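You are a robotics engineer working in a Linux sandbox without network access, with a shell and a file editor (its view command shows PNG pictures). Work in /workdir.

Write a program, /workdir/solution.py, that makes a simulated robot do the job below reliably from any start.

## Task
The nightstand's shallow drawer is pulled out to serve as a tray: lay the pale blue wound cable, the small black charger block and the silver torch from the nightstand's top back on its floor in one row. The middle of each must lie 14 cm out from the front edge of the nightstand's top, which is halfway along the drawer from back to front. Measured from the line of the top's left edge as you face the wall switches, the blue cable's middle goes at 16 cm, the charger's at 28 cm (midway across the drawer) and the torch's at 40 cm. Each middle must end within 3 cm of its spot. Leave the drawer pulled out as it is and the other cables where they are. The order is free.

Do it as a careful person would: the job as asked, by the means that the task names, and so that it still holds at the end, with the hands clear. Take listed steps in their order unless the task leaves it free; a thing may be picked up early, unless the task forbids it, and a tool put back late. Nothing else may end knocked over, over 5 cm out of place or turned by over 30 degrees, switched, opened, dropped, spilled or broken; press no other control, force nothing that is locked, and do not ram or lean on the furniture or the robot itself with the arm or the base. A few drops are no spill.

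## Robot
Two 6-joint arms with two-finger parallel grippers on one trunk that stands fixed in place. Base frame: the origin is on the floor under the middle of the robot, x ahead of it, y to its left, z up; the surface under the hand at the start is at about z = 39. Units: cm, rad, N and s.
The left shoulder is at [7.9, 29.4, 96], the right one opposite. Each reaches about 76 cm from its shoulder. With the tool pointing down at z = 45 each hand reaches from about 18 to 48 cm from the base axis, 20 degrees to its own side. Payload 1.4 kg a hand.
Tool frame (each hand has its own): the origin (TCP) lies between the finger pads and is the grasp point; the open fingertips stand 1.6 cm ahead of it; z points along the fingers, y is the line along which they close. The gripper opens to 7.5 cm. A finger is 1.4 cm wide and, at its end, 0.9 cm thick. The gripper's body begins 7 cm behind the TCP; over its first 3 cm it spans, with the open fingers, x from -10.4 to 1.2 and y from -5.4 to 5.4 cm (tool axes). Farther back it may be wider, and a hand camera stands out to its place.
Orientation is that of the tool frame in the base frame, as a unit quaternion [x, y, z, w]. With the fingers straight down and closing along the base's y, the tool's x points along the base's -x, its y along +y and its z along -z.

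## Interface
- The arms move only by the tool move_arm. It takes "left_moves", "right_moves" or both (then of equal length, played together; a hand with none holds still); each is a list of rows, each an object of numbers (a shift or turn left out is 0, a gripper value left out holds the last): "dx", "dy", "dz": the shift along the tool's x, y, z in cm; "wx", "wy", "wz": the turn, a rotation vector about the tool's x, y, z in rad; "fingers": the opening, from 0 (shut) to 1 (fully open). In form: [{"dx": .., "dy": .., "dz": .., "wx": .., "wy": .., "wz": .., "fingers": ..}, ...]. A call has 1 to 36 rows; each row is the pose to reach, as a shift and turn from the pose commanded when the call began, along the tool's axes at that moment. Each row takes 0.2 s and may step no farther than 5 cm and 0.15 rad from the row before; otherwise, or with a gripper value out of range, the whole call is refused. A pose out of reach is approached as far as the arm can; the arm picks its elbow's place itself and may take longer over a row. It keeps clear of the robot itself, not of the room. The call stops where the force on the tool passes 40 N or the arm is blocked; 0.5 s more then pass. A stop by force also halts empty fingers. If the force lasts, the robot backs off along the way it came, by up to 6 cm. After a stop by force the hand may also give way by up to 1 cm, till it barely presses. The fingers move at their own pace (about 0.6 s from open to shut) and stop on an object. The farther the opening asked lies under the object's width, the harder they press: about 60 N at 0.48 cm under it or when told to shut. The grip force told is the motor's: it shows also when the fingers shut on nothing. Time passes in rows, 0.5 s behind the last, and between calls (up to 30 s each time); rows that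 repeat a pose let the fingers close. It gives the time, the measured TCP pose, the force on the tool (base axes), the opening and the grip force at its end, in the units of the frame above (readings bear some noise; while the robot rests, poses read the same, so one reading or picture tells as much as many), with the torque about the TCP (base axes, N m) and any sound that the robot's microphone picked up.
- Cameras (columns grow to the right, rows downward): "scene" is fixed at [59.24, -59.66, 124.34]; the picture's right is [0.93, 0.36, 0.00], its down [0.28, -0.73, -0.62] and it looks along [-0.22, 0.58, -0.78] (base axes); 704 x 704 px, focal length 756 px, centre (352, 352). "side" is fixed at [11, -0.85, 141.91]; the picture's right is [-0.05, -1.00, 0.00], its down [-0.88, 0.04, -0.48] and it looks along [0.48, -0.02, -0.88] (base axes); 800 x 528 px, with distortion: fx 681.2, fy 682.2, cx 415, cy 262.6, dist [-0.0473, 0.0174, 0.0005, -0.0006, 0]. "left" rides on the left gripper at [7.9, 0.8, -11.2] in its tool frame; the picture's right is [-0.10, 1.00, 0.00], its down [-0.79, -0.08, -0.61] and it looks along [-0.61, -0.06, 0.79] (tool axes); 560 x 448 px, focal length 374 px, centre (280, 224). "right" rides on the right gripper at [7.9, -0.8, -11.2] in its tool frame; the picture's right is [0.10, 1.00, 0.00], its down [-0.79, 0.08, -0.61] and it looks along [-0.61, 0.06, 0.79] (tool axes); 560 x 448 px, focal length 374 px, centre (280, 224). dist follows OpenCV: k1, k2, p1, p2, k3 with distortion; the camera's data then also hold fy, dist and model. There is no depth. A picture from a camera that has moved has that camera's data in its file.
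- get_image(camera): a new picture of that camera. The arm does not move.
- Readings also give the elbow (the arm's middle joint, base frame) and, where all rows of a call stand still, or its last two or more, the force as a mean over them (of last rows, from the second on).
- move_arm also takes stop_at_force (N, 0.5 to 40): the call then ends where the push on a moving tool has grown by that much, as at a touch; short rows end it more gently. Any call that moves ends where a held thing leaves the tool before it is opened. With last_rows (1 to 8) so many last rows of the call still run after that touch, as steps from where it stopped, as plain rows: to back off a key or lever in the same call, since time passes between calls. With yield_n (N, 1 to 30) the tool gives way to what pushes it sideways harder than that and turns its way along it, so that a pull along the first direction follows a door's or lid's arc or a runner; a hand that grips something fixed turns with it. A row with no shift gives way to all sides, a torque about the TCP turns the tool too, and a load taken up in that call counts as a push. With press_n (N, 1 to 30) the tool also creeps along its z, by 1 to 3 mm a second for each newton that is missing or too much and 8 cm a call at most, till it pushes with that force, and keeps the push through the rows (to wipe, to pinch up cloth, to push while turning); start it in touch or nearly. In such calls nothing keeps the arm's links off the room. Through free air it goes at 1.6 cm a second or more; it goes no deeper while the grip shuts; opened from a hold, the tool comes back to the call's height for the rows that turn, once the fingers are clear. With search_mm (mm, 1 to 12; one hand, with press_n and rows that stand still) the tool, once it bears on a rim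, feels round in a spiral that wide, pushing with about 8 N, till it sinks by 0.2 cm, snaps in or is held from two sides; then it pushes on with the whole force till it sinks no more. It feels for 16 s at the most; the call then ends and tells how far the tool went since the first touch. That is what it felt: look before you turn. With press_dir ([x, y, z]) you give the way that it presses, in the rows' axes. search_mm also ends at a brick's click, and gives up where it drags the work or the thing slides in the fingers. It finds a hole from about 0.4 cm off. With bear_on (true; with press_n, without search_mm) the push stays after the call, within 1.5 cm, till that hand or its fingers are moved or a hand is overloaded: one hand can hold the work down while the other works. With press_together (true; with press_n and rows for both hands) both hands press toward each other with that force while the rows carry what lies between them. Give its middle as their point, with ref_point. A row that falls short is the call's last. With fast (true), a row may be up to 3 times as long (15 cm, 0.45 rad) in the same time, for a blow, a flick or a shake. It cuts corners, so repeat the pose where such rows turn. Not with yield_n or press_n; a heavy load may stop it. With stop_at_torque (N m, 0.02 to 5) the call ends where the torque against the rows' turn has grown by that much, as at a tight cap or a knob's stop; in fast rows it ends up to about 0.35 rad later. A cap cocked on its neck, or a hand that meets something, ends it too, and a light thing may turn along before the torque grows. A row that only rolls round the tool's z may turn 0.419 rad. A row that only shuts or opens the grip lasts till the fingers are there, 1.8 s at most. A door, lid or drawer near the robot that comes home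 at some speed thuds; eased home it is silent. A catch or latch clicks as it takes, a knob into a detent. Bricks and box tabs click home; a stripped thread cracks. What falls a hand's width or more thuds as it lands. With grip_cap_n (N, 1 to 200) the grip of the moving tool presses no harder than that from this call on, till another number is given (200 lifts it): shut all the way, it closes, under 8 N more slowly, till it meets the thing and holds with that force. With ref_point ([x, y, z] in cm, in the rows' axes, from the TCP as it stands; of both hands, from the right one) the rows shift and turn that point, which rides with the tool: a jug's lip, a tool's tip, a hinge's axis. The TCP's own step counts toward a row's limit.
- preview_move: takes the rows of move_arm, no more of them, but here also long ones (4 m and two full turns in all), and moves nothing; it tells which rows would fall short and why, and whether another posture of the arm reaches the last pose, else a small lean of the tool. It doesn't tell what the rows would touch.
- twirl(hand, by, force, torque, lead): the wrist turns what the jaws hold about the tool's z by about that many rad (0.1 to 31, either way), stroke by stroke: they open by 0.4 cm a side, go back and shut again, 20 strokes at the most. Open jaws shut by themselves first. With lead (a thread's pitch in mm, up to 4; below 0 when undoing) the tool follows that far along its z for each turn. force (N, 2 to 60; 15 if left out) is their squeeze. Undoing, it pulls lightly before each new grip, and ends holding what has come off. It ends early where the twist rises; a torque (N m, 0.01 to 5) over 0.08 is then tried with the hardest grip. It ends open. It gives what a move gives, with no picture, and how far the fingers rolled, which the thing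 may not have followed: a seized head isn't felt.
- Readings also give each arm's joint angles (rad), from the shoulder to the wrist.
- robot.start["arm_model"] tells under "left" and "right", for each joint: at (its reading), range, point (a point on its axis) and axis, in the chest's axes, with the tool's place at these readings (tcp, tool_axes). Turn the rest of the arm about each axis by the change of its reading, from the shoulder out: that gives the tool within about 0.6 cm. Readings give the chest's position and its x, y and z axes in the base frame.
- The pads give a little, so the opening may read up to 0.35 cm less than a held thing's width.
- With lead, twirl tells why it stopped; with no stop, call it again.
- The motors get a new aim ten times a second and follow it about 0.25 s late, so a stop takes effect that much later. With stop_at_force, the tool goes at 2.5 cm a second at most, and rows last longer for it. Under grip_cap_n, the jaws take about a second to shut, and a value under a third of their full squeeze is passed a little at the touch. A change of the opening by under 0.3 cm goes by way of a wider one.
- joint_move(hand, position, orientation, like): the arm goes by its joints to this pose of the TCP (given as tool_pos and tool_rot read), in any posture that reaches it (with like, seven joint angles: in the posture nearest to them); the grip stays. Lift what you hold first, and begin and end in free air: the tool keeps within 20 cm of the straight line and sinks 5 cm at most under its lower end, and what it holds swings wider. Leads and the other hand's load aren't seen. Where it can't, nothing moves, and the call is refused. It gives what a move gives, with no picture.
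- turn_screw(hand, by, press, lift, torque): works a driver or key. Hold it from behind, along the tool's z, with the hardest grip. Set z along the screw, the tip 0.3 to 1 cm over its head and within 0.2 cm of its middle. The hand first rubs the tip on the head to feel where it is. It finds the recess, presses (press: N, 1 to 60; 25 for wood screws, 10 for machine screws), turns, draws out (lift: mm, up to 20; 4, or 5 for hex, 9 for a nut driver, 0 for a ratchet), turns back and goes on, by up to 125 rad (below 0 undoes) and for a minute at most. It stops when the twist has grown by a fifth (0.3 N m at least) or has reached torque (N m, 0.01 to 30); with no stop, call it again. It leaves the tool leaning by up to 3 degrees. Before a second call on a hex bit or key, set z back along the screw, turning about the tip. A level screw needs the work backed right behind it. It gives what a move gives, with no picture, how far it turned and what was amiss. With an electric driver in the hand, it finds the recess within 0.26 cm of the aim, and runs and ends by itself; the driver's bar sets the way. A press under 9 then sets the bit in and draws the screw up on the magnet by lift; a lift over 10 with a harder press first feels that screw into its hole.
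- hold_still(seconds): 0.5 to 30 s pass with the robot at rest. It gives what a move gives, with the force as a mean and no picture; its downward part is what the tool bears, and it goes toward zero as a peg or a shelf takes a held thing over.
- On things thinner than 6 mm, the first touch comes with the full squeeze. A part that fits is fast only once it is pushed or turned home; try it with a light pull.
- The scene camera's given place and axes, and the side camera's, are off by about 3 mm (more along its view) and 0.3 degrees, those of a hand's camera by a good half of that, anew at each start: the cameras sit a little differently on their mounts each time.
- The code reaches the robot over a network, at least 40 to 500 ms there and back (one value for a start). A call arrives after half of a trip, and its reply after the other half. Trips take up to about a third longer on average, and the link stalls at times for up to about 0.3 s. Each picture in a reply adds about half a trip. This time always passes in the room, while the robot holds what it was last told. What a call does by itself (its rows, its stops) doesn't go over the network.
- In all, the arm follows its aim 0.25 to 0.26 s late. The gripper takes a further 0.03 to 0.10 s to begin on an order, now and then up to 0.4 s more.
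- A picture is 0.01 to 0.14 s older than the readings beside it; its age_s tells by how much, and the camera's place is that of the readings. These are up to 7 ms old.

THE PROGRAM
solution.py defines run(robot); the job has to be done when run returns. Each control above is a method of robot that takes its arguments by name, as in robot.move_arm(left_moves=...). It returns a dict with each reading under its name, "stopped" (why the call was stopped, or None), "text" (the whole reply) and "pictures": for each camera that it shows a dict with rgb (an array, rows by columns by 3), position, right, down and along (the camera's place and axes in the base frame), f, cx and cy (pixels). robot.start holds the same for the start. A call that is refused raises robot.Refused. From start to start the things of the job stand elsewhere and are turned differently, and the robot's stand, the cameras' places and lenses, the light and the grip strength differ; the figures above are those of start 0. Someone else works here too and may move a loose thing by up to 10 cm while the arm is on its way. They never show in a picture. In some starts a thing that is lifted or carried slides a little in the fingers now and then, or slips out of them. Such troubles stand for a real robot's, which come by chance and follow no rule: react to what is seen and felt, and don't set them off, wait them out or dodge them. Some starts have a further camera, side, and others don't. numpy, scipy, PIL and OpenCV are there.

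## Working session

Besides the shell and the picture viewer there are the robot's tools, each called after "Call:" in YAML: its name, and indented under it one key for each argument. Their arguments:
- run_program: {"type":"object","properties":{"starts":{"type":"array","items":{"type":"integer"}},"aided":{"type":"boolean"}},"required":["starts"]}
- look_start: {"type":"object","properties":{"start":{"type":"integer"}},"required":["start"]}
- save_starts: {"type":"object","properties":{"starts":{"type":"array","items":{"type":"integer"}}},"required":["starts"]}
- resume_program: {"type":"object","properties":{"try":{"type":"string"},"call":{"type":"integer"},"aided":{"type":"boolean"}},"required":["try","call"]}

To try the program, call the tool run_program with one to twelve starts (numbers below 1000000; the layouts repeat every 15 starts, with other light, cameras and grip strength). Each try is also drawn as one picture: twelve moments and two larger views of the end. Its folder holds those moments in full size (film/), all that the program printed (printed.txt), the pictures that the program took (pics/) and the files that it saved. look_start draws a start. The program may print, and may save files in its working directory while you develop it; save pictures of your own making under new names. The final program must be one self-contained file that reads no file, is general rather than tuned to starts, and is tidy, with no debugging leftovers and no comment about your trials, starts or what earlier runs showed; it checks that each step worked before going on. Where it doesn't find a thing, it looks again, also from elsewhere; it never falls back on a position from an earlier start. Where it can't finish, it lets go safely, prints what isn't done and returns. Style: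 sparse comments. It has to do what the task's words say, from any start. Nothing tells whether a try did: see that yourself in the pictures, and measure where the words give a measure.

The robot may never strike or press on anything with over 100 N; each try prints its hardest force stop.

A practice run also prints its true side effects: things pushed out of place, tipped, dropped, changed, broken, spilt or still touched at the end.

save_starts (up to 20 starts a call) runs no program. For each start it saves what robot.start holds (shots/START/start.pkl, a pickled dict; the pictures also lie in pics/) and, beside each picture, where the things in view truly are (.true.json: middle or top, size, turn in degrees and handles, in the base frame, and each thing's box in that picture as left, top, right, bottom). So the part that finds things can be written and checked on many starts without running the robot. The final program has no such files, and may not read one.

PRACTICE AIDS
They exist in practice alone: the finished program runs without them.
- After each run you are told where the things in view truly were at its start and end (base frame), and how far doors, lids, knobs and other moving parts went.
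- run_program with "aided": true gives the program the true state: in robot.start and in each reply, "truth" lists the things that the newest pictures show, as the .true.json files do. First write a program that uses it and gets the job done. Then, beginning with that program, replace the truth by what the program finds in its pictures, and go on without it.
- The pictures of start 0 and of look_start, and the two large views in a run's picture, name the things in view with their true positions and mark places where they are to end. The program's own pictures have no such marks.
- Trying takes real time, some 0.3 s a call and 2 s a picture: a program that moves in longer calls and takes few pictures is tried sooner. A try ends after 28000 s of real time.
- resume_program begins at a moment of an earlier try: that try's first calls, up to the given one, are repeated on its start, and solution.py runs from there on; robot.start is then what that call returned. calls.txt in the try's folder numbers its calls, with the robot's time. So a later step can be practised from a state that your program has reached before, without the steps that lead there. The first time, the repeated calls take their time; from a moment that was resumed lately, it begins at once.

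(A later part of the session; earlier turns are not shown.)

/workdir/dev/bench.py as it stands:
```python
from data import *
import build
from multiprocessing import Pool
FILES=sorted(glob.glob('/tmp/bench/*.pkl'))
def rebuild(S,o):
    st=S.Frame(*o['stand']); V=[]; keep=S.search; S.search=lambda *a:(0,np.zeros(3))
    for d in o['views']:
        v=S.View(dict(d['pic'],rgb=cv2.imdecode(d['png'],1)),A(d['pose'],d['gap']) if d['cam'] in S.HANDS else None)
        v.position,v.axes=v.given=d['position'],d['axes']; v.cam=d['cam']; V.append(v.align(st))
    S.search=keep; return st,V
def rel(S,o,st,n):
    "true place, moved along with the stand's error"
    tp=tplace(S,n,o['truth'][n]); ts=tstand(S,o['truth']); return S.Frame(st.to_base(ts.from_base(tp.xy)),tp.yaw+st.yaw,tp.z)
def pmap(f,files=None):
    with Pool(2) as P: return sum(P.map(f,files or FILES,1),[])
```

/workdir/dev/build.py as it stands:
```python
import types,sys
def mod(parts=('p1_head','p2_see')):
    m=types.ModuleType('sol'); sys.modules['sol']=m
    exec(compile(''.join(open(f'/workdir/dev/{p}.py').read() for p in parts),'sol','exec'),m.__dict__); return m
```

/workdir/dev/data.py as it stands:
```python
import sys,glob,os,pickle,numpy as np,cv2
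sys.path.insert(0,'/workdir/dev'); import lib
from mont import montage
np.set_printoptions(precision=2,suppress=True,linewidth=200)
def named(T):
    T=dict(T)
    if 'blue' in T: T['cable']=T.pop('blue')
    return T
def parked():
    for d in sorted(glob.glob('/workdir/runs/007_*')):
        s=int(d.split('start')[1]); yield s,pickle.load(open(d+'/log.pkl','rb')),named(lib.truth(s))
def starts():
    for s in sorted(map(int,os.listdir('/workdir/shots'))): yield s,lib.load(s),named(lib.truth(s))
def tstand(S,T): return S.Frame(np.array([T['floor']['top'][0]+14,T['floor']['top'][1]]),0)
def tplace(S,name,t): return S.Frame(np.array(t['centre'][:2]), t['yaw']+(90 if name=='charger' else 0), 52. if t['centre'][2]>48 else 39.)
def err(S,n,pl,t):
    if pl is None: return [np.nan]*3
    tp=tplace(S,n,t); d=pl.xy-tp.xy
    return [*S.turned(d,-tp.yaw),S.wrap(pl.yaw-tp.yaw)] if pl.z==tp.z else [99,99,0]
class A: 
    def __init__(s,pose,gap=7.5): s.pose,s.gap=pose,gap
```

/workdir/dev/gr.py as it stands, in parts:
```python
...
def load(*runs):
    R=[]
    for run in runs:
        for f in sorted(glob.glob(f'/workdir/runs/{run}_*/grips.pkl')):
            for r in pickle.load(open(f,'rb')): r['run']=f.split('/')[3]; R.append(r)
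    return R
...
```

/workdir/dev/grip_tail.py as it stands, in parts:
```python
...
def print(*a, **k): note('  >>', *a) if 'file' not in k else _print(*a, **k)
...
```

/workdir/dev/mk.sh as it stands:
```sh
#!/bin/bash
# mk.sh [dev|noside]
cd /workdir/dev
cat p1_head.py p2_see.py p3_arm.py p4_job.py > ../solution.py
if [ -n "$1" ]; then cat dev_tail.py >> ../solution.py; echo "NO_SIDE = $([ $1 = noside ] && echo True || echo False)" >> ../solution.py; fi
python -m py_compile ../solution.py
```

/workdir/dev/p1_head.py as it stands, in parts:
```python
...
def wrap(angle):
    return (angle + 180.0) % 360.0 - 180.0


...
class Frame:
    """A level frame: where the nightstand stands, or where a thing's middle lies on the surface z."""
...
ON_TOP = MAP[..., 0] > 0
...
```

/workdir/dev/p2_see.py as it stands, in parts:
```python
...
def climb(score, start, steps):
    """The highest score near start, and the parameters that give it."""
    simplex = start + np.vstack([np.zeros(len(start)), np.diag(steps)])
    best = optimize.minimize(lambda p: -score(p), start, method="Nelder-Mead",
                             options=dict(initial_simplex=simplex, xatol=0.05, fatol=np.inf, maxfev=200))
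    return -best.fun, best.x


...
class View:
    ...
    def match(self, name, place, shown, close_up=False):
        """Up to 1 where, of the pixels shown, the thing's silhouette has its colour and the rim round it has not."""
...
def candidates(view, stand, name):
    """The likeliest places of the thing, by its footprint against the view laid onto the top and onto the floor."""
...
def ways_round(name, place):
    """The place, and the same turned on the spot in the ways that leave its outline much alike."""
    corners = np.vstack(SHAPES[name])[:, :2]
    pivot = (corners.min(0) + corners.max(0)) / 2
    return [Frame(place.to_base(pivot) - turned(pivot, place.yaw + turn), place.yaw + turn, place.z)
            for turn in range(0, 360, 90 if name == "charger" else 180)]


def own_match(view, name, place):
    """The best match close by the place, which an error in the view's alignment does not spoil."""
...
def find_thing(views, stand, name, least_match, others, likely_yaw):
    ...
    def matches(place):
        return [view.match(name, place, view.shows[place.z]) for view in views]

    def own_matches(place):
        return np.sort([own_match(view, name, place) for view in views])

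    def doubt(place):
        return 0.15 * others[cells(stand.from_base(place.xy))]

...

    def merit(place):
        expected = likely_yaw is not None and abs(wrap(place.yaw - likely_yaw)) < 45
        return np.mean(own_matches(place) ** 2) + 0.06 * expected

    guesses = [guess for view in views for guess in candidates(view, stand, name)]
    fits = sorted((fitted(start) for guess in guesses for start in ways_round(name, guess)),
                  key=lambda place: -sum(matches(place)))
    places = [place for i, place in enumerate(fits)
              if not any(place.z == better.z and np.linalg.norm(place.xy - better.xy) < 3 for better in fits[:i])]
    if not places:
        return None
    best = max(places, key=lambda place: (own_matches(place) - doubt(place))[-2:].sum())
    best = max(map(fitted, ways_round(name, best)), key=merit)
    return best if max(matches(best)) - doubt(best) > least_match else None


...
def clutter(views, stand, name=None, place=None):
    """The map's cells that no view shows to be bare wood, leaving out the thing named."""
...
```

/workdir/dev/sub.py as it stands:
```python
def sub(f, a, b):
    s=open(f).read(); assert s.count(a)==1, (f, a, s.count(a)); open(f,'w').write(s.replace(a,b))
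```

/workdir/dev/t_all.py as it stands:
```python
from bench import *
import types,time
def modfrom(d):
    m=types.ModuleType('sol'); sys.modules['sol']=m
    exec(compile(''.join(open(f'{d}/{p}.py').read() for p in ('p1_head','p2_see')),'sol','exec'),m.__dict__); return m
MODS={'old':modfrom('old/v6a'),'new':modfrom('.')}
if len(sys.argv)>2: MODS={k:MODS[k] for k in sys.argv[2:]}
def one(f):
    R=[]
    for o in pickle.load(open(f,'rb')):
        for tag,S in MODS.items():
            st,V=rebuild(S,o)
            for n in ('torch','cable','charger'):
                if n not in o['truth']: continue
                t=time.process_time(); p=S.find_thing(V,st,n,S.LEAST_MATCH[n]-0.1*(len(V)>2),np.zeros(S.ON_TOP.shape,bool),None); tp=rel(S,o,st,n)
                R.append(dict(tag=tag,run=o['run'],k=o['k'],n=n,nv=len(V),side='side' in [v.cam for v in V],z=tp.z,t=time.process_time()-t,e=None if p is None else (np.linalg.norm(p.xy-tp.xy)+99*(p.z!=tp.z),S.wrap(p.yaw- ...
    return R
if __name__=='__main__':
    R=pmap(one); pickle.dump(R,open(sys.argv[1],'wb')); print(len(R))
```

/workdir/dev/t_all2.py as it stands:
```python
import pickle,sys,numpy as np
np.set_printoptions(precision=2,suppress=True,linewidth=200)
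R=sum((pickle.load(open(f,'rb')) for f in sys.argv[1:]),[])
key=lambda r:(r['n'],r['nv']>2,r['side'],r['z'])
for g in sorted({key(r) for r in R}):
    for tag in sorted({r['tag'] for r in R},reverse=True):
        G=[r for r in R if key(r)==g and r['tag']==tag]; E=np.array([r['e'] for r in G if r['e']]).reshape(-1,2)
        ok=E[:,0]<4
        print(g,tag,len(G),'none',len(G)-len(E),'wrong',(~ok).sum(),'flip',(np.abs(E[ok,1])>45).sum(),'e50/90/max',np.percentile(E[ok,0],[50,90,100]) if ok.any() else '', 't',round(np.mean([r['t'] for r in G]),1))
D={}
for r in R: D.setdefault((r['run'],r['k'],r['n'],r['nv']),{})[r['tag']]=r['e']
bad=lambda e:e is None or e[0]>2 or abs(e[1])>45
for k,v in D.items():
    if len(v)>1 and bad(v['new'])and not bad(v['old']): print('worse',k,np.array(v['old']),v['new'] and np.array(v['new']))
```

```bash
cd /workdir/dev; python - <<'E'
import pickle,numpy as np
R=pickle.load(open('/tmp/all_new.pkl','rb'))
for r in R:
    if r['e'] is None or r['e'][0]>4: print(r['run'],r['k'],r['n'],r['nv'],r['z'],r['e'])
E
cat > t_wr.py <<'E'
from bench import *
S=build.mod()
R=pickle.load(open('/tmp/all_new.pkl','rb'))
for r in R:
    if r['e'] and r['e'][0]>4:
        o=[o for o in pickle.load(open(f"/tmp/bench/{r['run']}.pkl",'rb')) if o['k']==r['k'] and len(o['views'])==r['nv']][0]
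        st,V=rebuild(S,o); n=r['n']; tp=rel(S,o,st,n); ms=lambda p:np.array([v.match(n,p,v.shows[p.z]) for v in V])
        def fitted(s):
            _,q=S.climb(lambda q: ms(S.Frame(q[:2],10*q[2],s.z)).sum(),np.r_[s.xy,s.yaw/10],[.6,.6,1.]); return S.Frame(q[:2],10*q[2],s.z)
        fits=sorted([fitted(s) for v in V for g in S.candidates(v,st,n) for s in S.ways_round(n,g)],key=lambda p:-ms(p).sum())
        print(r['run'],r['k'],n,tp)
        for i,p in enumerate(fits):
            if not any(p.z==b.z and np.linalg.norm(p.xy-b.xy)<3 and abs(S.wrap(p.yaw-b.yaw))<45 for b in fits[:i]) and ms(p).max()>.4: print('   ',p.xy,round(p.yaw),p.z,ms(p),np.array([S.own_match(v,n,p) for v in V]))
E
python t_wr.py
```

```text
047_start61201 8 cable 2 39.0 None
047_start61201 12 cable 2 39.0 None
050_start61202 8 cable 2 39.0 None
050_start61202 9 cable 2 39.0 None
050_start61204 7 cable 2 39.0 None
050_start61211 5 charger 6 39.0 (np.float64(22.79645605079538), np.float64(158.53191579394542))
050_start61211 5 charger 5 39.0 None
050_start61211 6 charger 2 39.0 None
050_start61211 8 charger 6 39.0 None
050_start61211 8 charger 5 39.0 None
066_start135006 2 torch 5 52.0 (np.float64(117.03391303574108), np.float64(96.5330856544071))
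067_start90006 0 torch 7 52.0 (np.float64(120.36824110731945), np.float64(95.94657509977469))
068_start90006 0 torch 7 52.0 (np.float64(120.37164321019729), np.float64(96.71355403721913))
050_start61211 5 charger Frame(xy=array([45.6 , -2.19]), yaw=np.float64(-55.07996349301954), z=39.0)
    [ 42.11 -24.68] 97 39.0 [0.27 0.46 0.37 0.   0.5  0.  ] [0.31 0.48 0.38 0.   0.52 0.  ]
    [47.24 -1.59] 43 39.0 [0.   0.   0.29 0.3  0.45 0.47] [0.   0.   0.33 0.31 0.48 0.47]
    [46.11 -2.63] 219 39.0 [0.   0.   0.29 0.3  0.44 0.47] [0.   0.   0.34 0.31 0.45 0.47]
    [46.16 -1.69] 123 39.0 [0.   0.   0.31 0.31 0.4  0.41] [0.   0.   0.34 0.32 0.41 0.42]
    [ 42.   -25.88] 252 39.0 [0.24 0.36 0.26 0.   0.43 0.  ] [0.25 0.4  0.26 0.   0.44 0.  ]
    [ 41.75 -25.02] 152 39.0 [0.22 0.39 0.24 0.   0.43 0.  ] [0.25 0.43 0.25 0.   0.44 0.  ]
    [ 43.24 -25.59] 357 39.0 [0.2  0.4  0.25 0.   0.39 0.  ] [0.22 0.4  0.25 0.   0.39 0.  ]
066_start135006 2 torch Frame(xy=array([ 63.62, -31.23]), yaw=np.float64(-3.433807426634826), z=52.0)
    [ 64.31 -30.35] 177 52.0 [0.47 0.44 0.5  0.   0.33] [0.51 0.5  0.5  0.   0.58]
    [ 46.67 -25.07] 93 39.0 [0.17 0.43 0.59 0.49 0.  ] [0.19 0.43 0.64 0.56 0.  ]
    [ 64.22 -30.46] -3 52.0 [0.49 0.29 0.48 0.   0.34] [0.69 0.41 0.54 0.   0.61]
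    [ 46.54 -21.8 ] 270 39.0 [0.18 0.4  0.52 0.37 0.  ] [0.19 0.4  0.59 0.47 0.  ]
    [ 46.48 -24.89] 270 39.0 [0.18 0.39 0.45 0.44 0.  ] [0.19 0.39 0.58 0.54 0.  ]
    [ 61.05 -30.15] 175 52.0 [0.26 0.47 0.3  0.   0.25] [0.34 0.52 0.34 0.   0.43]
067_start90006 0 torch Frame(xy=array([ 67.45, -30.2 ]), yaw=np.float64(-0.0266483374603519), z=52.0)
    [63.35 -9.89] 220 52.0 [0.34 0.37 0.46 0.   0.44 0.46 0.47] [0.36 0.43 0.58 0.   0.55 0.48 0.48]
    [ 46.64 -25.35] 96 39.0 [0.39 0.46 0.6  0.39 0.1  0.   0.57] [0.4  0.46 0.61 0.42 0.1  0.   0.57]
    [ 67.03 -29.27] 184 52.0 [0.53 0.25 0.88 0.26 0.19 0.31 0.  ] [0.48 0.35 0.6  0.28 0.51 0.49 0.  ]
    [ 66.55 -29.32] 2 52.0 [0.52 0.25 0.89 0.27 0.19 0.15 0.  ] [0.61 0.32 0.61 0.27 0.71 0.46 0.  ]
    [ 46.62 -25.21] 273 39.0 [0.37 0.39 0.54 0.36 0.06 0.   0.52] [0.37 0.39 0.55 0.4  0.1  0.   0.52]
    [ 61.61 -29.4 ] -2 52.0 [0.32 0.26 0.52 0.34 0.13 0.15 0.  ] [0.32 0.35 0.63 0.27 0.38 0.34 0.  ]
    [ 62.17 -29.43] 179 52.0 [0.34 0.26 0.48 0.39 0.03 0.08 0.  ] [0.37 0.34 0.43 0.33 0.31 0.31 0.  ]
068_start90006 0 torch Frame(xy=array([ 67.45, -30.18]), yaw=np.float64(-0.032288805557244546), z=52.0)
    [ 63.44 -10.1 ] 218 52.0 [0.33 0.36 0.42 0.   0.49 0.48 0.48] [0.36 0.43 0.57 0.   0.54 0.48 0.48]
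    [ 46.67 -25.22] 97 39.0 [0.39 0.44 0.6  0.39 0.1  0.   0.6 ] [0.4  0.45 0.61 0.42 0.1  0.   0.61]
    [ 66.92 -29.27] 184 52.0 [0.52 0.25 0.88 0.27 0.19 0.32 0.  ] [0.48 0.36 0.6  0.34 0.47 0.52 0.  ]
    [ 66.52 -29.34] 1 52.0 [0.52 0.25 0.89 0.27 0.2  0.17 0.  ] [0.61 0.32 0.61 0.26 0.67 0.48 0.  ]
    [ 46.71 -25.3 ] 274 39.0 [0.36 0.39 0.53 0.36 0.05 0.   0.56] [0.37 0.39 0.53 0.38 0.1  0.   0.56]
    [ 70.9  -29.26] 2 52.0 [0.37 0.15 0.41 0.   0.26 0.13 0.  ] [0.51 0.2  0.27 0.03 0.65 0.21 0.  ]
```

```bash
cd /workdir/dev; python - <<'E'
from sub import sub
f='p2_see.py'
sub(f,'''    places = [place for i, place in enumerate(fits)
              if not''','''    places = [max(map(fitted, ways_round(name, place)), key=merit) for i, place in enumerate(fits)
              if not''')
sub(f,'''    if not places:
        return None
    best = max(places, key=lambda place: (own_matches(place) - doubt(place))[-2:].sum())
    best = max(map(fitted, ways_round(name, best)), key=merit)
    return best if max(matches(best)) - doubt(best) > least_match else None
''','''    best = max(places, key=lambda place: (own_matches(place) - doubt(place))[-2:].sum(), default=None)
    return best if best and max(matches(best)) - doubt(best) > least_match else None
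''')
f='t_all.py'
sub(f,'''    R=[]
    for o in''','''    R=[]; others={}
    for o in''')
sub(f,'''            for n in ('torch',''','''            key=(tag,'side' in [v.cam for v in V])
            if key not in others: others[key]=S.clutter(V,st)&~S.ON_TOP if o['k']==0 else np.zeros(S.ON_TOP.shape,bool)
            for n in ('torch',''')
sub(f,"np.zeros(S.ON_TOP.shape,bool),None)","others[key],None)")
E
rm /tmp/all.out; (timeout 9000 python t_all.py /tmp/all_new.pkl new > /tmp/all.out 2>&1 &) ; sleep 575
```

```text
(no output)
```

```bash
for i in $(seq 57); do [ -s /tmp/all.out ] && break; sleep 10; done; cat /tmp/all.out
```

```text
(no output)
```

```bash
for i in $(seq 57); do [ -s /tmp/all.out ] && break; sleep 10; done; cat /tmp/all.out
```

```text
(no output)
```

```bash
for i in $(seq 57); do [ -s /tmp/all.out ] && break; sleep 10; done; cat /tmp/all.out
```

```text
(no output)
```

```bash
cd /workdir/dev; for i in $(seq 57); do [ -s /tmp/all.out ] && break; sleep 10; done; cat /tmp/all.out; [ -s /tmp/all.out ] && python t_all2.py /tmp/all_old.pkl /tmp/all_new.pkl | grep -v ' old '; python - <<'E'
import pickle,numpy as np
R=pickle.load(open('/tmp/all_new.pkl','rb'))
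for r in R:
    if r['e'] is None or r['e'][0]>4: print(r['run'],r['k'],r['n'],r['nv'],r['z'],r['e'])
E
```

```text
047_start61201 8 cable 2 39.0 None
047_start61201 12 cable 2 39.0 None
050_start61202 8 cable 2 39.0 None
050_start61202 9 cable 2 39.0 None
050_start61204 7 cable 2 39.0 None
050_start61211 5 charger 6 39.0 (np.float64(22.79645605079538), np.float64(158.53191579394542))
050_start61211 5 charger 5 39.0 None
050_start61211 6 charger 2 39.0 None
050_start61211 8 charger 6 39.0 None
050_start61211 8 charger 5 39.0 None
066_start135006 2 torch 5 52.0 (np.float64(117.03391303574108), np.float64(96.5330856544071))
067_start90006 0 torch 7 52.0 (np.float64(120.36824110731945), np.float64(95.94657509977469))
068_start90006 0 torch 7 52.0 (np.float64(120.37164321019729), np.float64(96.71355403721913))
```

```bash
cd /workdir/dev; cat /tmp/all.out; ls -l /tmp/all_new.pkl; ps aux | grep t_all | grep -v grep | cut -c1-120; sed -n '/^def find_thing/,/^def sight/p' p2_see.py
```

```text
1758
-rw-r--r-- 1 agent agent 204861 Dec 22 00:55 /tmp/all_new.pkl
def find_thing(views, stand, name, least_match, others, likely_yaw):
    """Where the thing lies, or None if no view shows it well enough. Others is a map of what else is in the drawer."""
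    def matches(place):
        return [view.match(name, place, view.shows[place.z]) for view in views]

    def own_matches(place):
        return np.sort([own_match(view, name, place) for view in views])

    def doubt(place):
        return 0.15 * others[cells(stand.from_base(place.xy))]

    def fitted(start):
        _, p = climb(lambda p: sum(matches(Frame(p[:2], 10 * p[2], start.z))),
                     np.r_[start.xy, start.yaw / 10], [0.6, 0.6, 1.0])
        return Frame(p[:2], wrap(10 * p[2]), start.z)

    def merit(place):
        expected = likely_yaw is not None and abs(wrap(place.yaw - likely_yaw)) < 45
        return np.mean(own_matches(place) ** 2) + 0.06 * expected

    guesses = [guess for view in views for guess in candidates(view, stand, name)]
    fits = sorted((fitted(start) for guess in guesses for start in ways_round(name, guess)),
                  key=lambda place: -sum(matches(place)))
    places = [max(map(fitted, ways_round(name, place)), key=merit) for i, place in enumerate(fits)
              if not any(place.z == better.z and np.linalg.norm(place.xy - better.xy) < 3 for better in fits[:i])]
    best = max(places, key=lambda place: (own_matches(place) - doubt(place))[-2:].sum(), default=None)
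    return best if best and max(matches(best)) - doubt(best) > least_match else None


def sight(view, name, place, least_match):
```

```bash
cd /workdir/dev; python t_all2.py /tmp/all_old.pkl /tmp/all_new.pkl | grep -v ' old '; python - <<'E'
import pickle,numpy as np
R=pickle.load(open('/tmp/all_new.pkl','rb'))
for r in R:
    if r['e'] is None or r['e'][0]>4: print(r['run'],r['k'],r['n'],r['nv'],r['z'],r['e'])
print('slowest',max(r['t'] for r in R))
E
```

```text
('cable', False, False, 52.0) new 6 none 0 wrong 0 flip 0 e50/90/max [0.28 0.54 0.58] t 0.4
('cable', False, True, 39.0) new 35 none 7 wrong 0 flip 2 e50/90/max [0.34 1.16 1.29] t 0.8
('cable', False, True, 52.0) new 312 none 0 wrong 0 flip 0 e50/90/max [0.19 0.32 0.45] t 0.9
('cable', True, False, 39.0) new 72 none 0 wrong 0 flip 3 e50/90/max [0.44 1.46 1.81] t 2.5
('cable', True, False, 52.0) new 126 none 0 wrong 0 flip 0 e50/90/max [0.37 0.62 0.79] t 3.7
('cable', True, True, 39.0) new 27 none 0 wrong 0 flip 3 e50/90/max [0.97 1.45 1.53] t 3.3
('cable', True, True, 52.0) new 8 none 0 wrong 0 flip 0 e50/90/max [0.23 0.36 0.49] t 4.1
('charger', False, False, 52.0) new 6 none 0 wrong 0 flip 0 e50/90/max [0.41 0.45 0.46] t 0.8
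('charger', False, True, 39.0) new 27 none 1 wrong 0 flip 4 e50/90/max [0.3  1.39 1.44] t 1.8
('charger', False, True, 52.0) new 320 none 0 wrong 0 flip 1 e50/90/max [0.23 0.35 1.32] t 1.8
('charger', True, False, 39.0) new 66 none 2 wrong 0 flip 2 e50/90/max [0.31 0.73 1.08] t 6.1
('charger', True, False, 52.0) new 132 none 0 wrong 0 flip 0 e50/90/max [0.34 0.66 0.86] t 7.9
('charger', True, True, 39.0) new 24 none 2 wrong 0 flip 2 e50/90/max [0.31 0.64 1.83] t 7.9
('charger', True, True, 52.0) new 11 none 0 wrong 0 flip 0 e50/90/max [0.36 0.42 0.47] t 9.4
('torch', False, False, 39.0) new 2 none 0 wrong 0 flip 0 e50/90/max [0.54 0.65 0.68] t 0.5
('torch', False, False, 52.0) new 4 none 0 wrong 0 flip 0 e50/90/max [0.6  0.82 0.92] t 0.5
('torch', False, True, 39.0) new 226 none 0 wrong 0 flip 0 e50/90/max [0.19 0.41 1.46] t 1.1
('torch', False, True, 52.0) new 121 none 0 wrong 0 flip 0 e50/90/max [0.19 0.36 0.67] t 1.1
('torch', True, False, 39.0) new 158 none 0 wrong 0 flip 0 e50/90/max [0.35 0.83 1.75] t 5.6
('torch', True, False, 52.0) new 40 none 0 wrong 0 flip 0 e50/90/max [0.4  1.14 1.36] t 7.3
('torch', True, True, 39.0) new 35 none 0 wrong 0 flip 0 e50/90/max [0.23 0.38 0.44] t 6.3
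worse ('015_start21', 0, 'charger', 2) [ 0.35 11.11] [   1.32 -169.14]
046_start61210 5 cable 2 39.0 None
046_start61210 7 cable 2 39.0 None
047_start61201 8 cable 2 39.0 None
047_start61201 12 cable 2 39.0 None
050_start61202 8 cable 2 39.0 None
050_start61202 9 cable 2 39.0 None
050_start61204 7 cable 2 39.0 None
050_start61211 5 charger 6 39.0 None
050_start61211 5 charger 5 39.0 None
050_start61211 6 charger 2 39.0 None
050_start61211 8 charger 6 39.0 None
050_start61211 8 charger 5 39.0 None
slowest 15.159125597999719
```

```bash
cd /workdir/dev; ./mk.sh; awk 'length>120' ../solution.py; cp ../solution.py cand_v6.py; mkdir -p old/v6; cp p?_*.py old/v6/; md5sum ../solution.py; wc -l ../solution.py; grep -nE "open\(|pickle|truth|NO_SIDE" ../solution.py; python -m pyflakes ../solution.py 2>&1 | head -5
```

```text
d7f4bf893f4f5825114fa39b7d819295  ../solution.py
1035 ../solution.py
python3.13: No module named pyflakes
```

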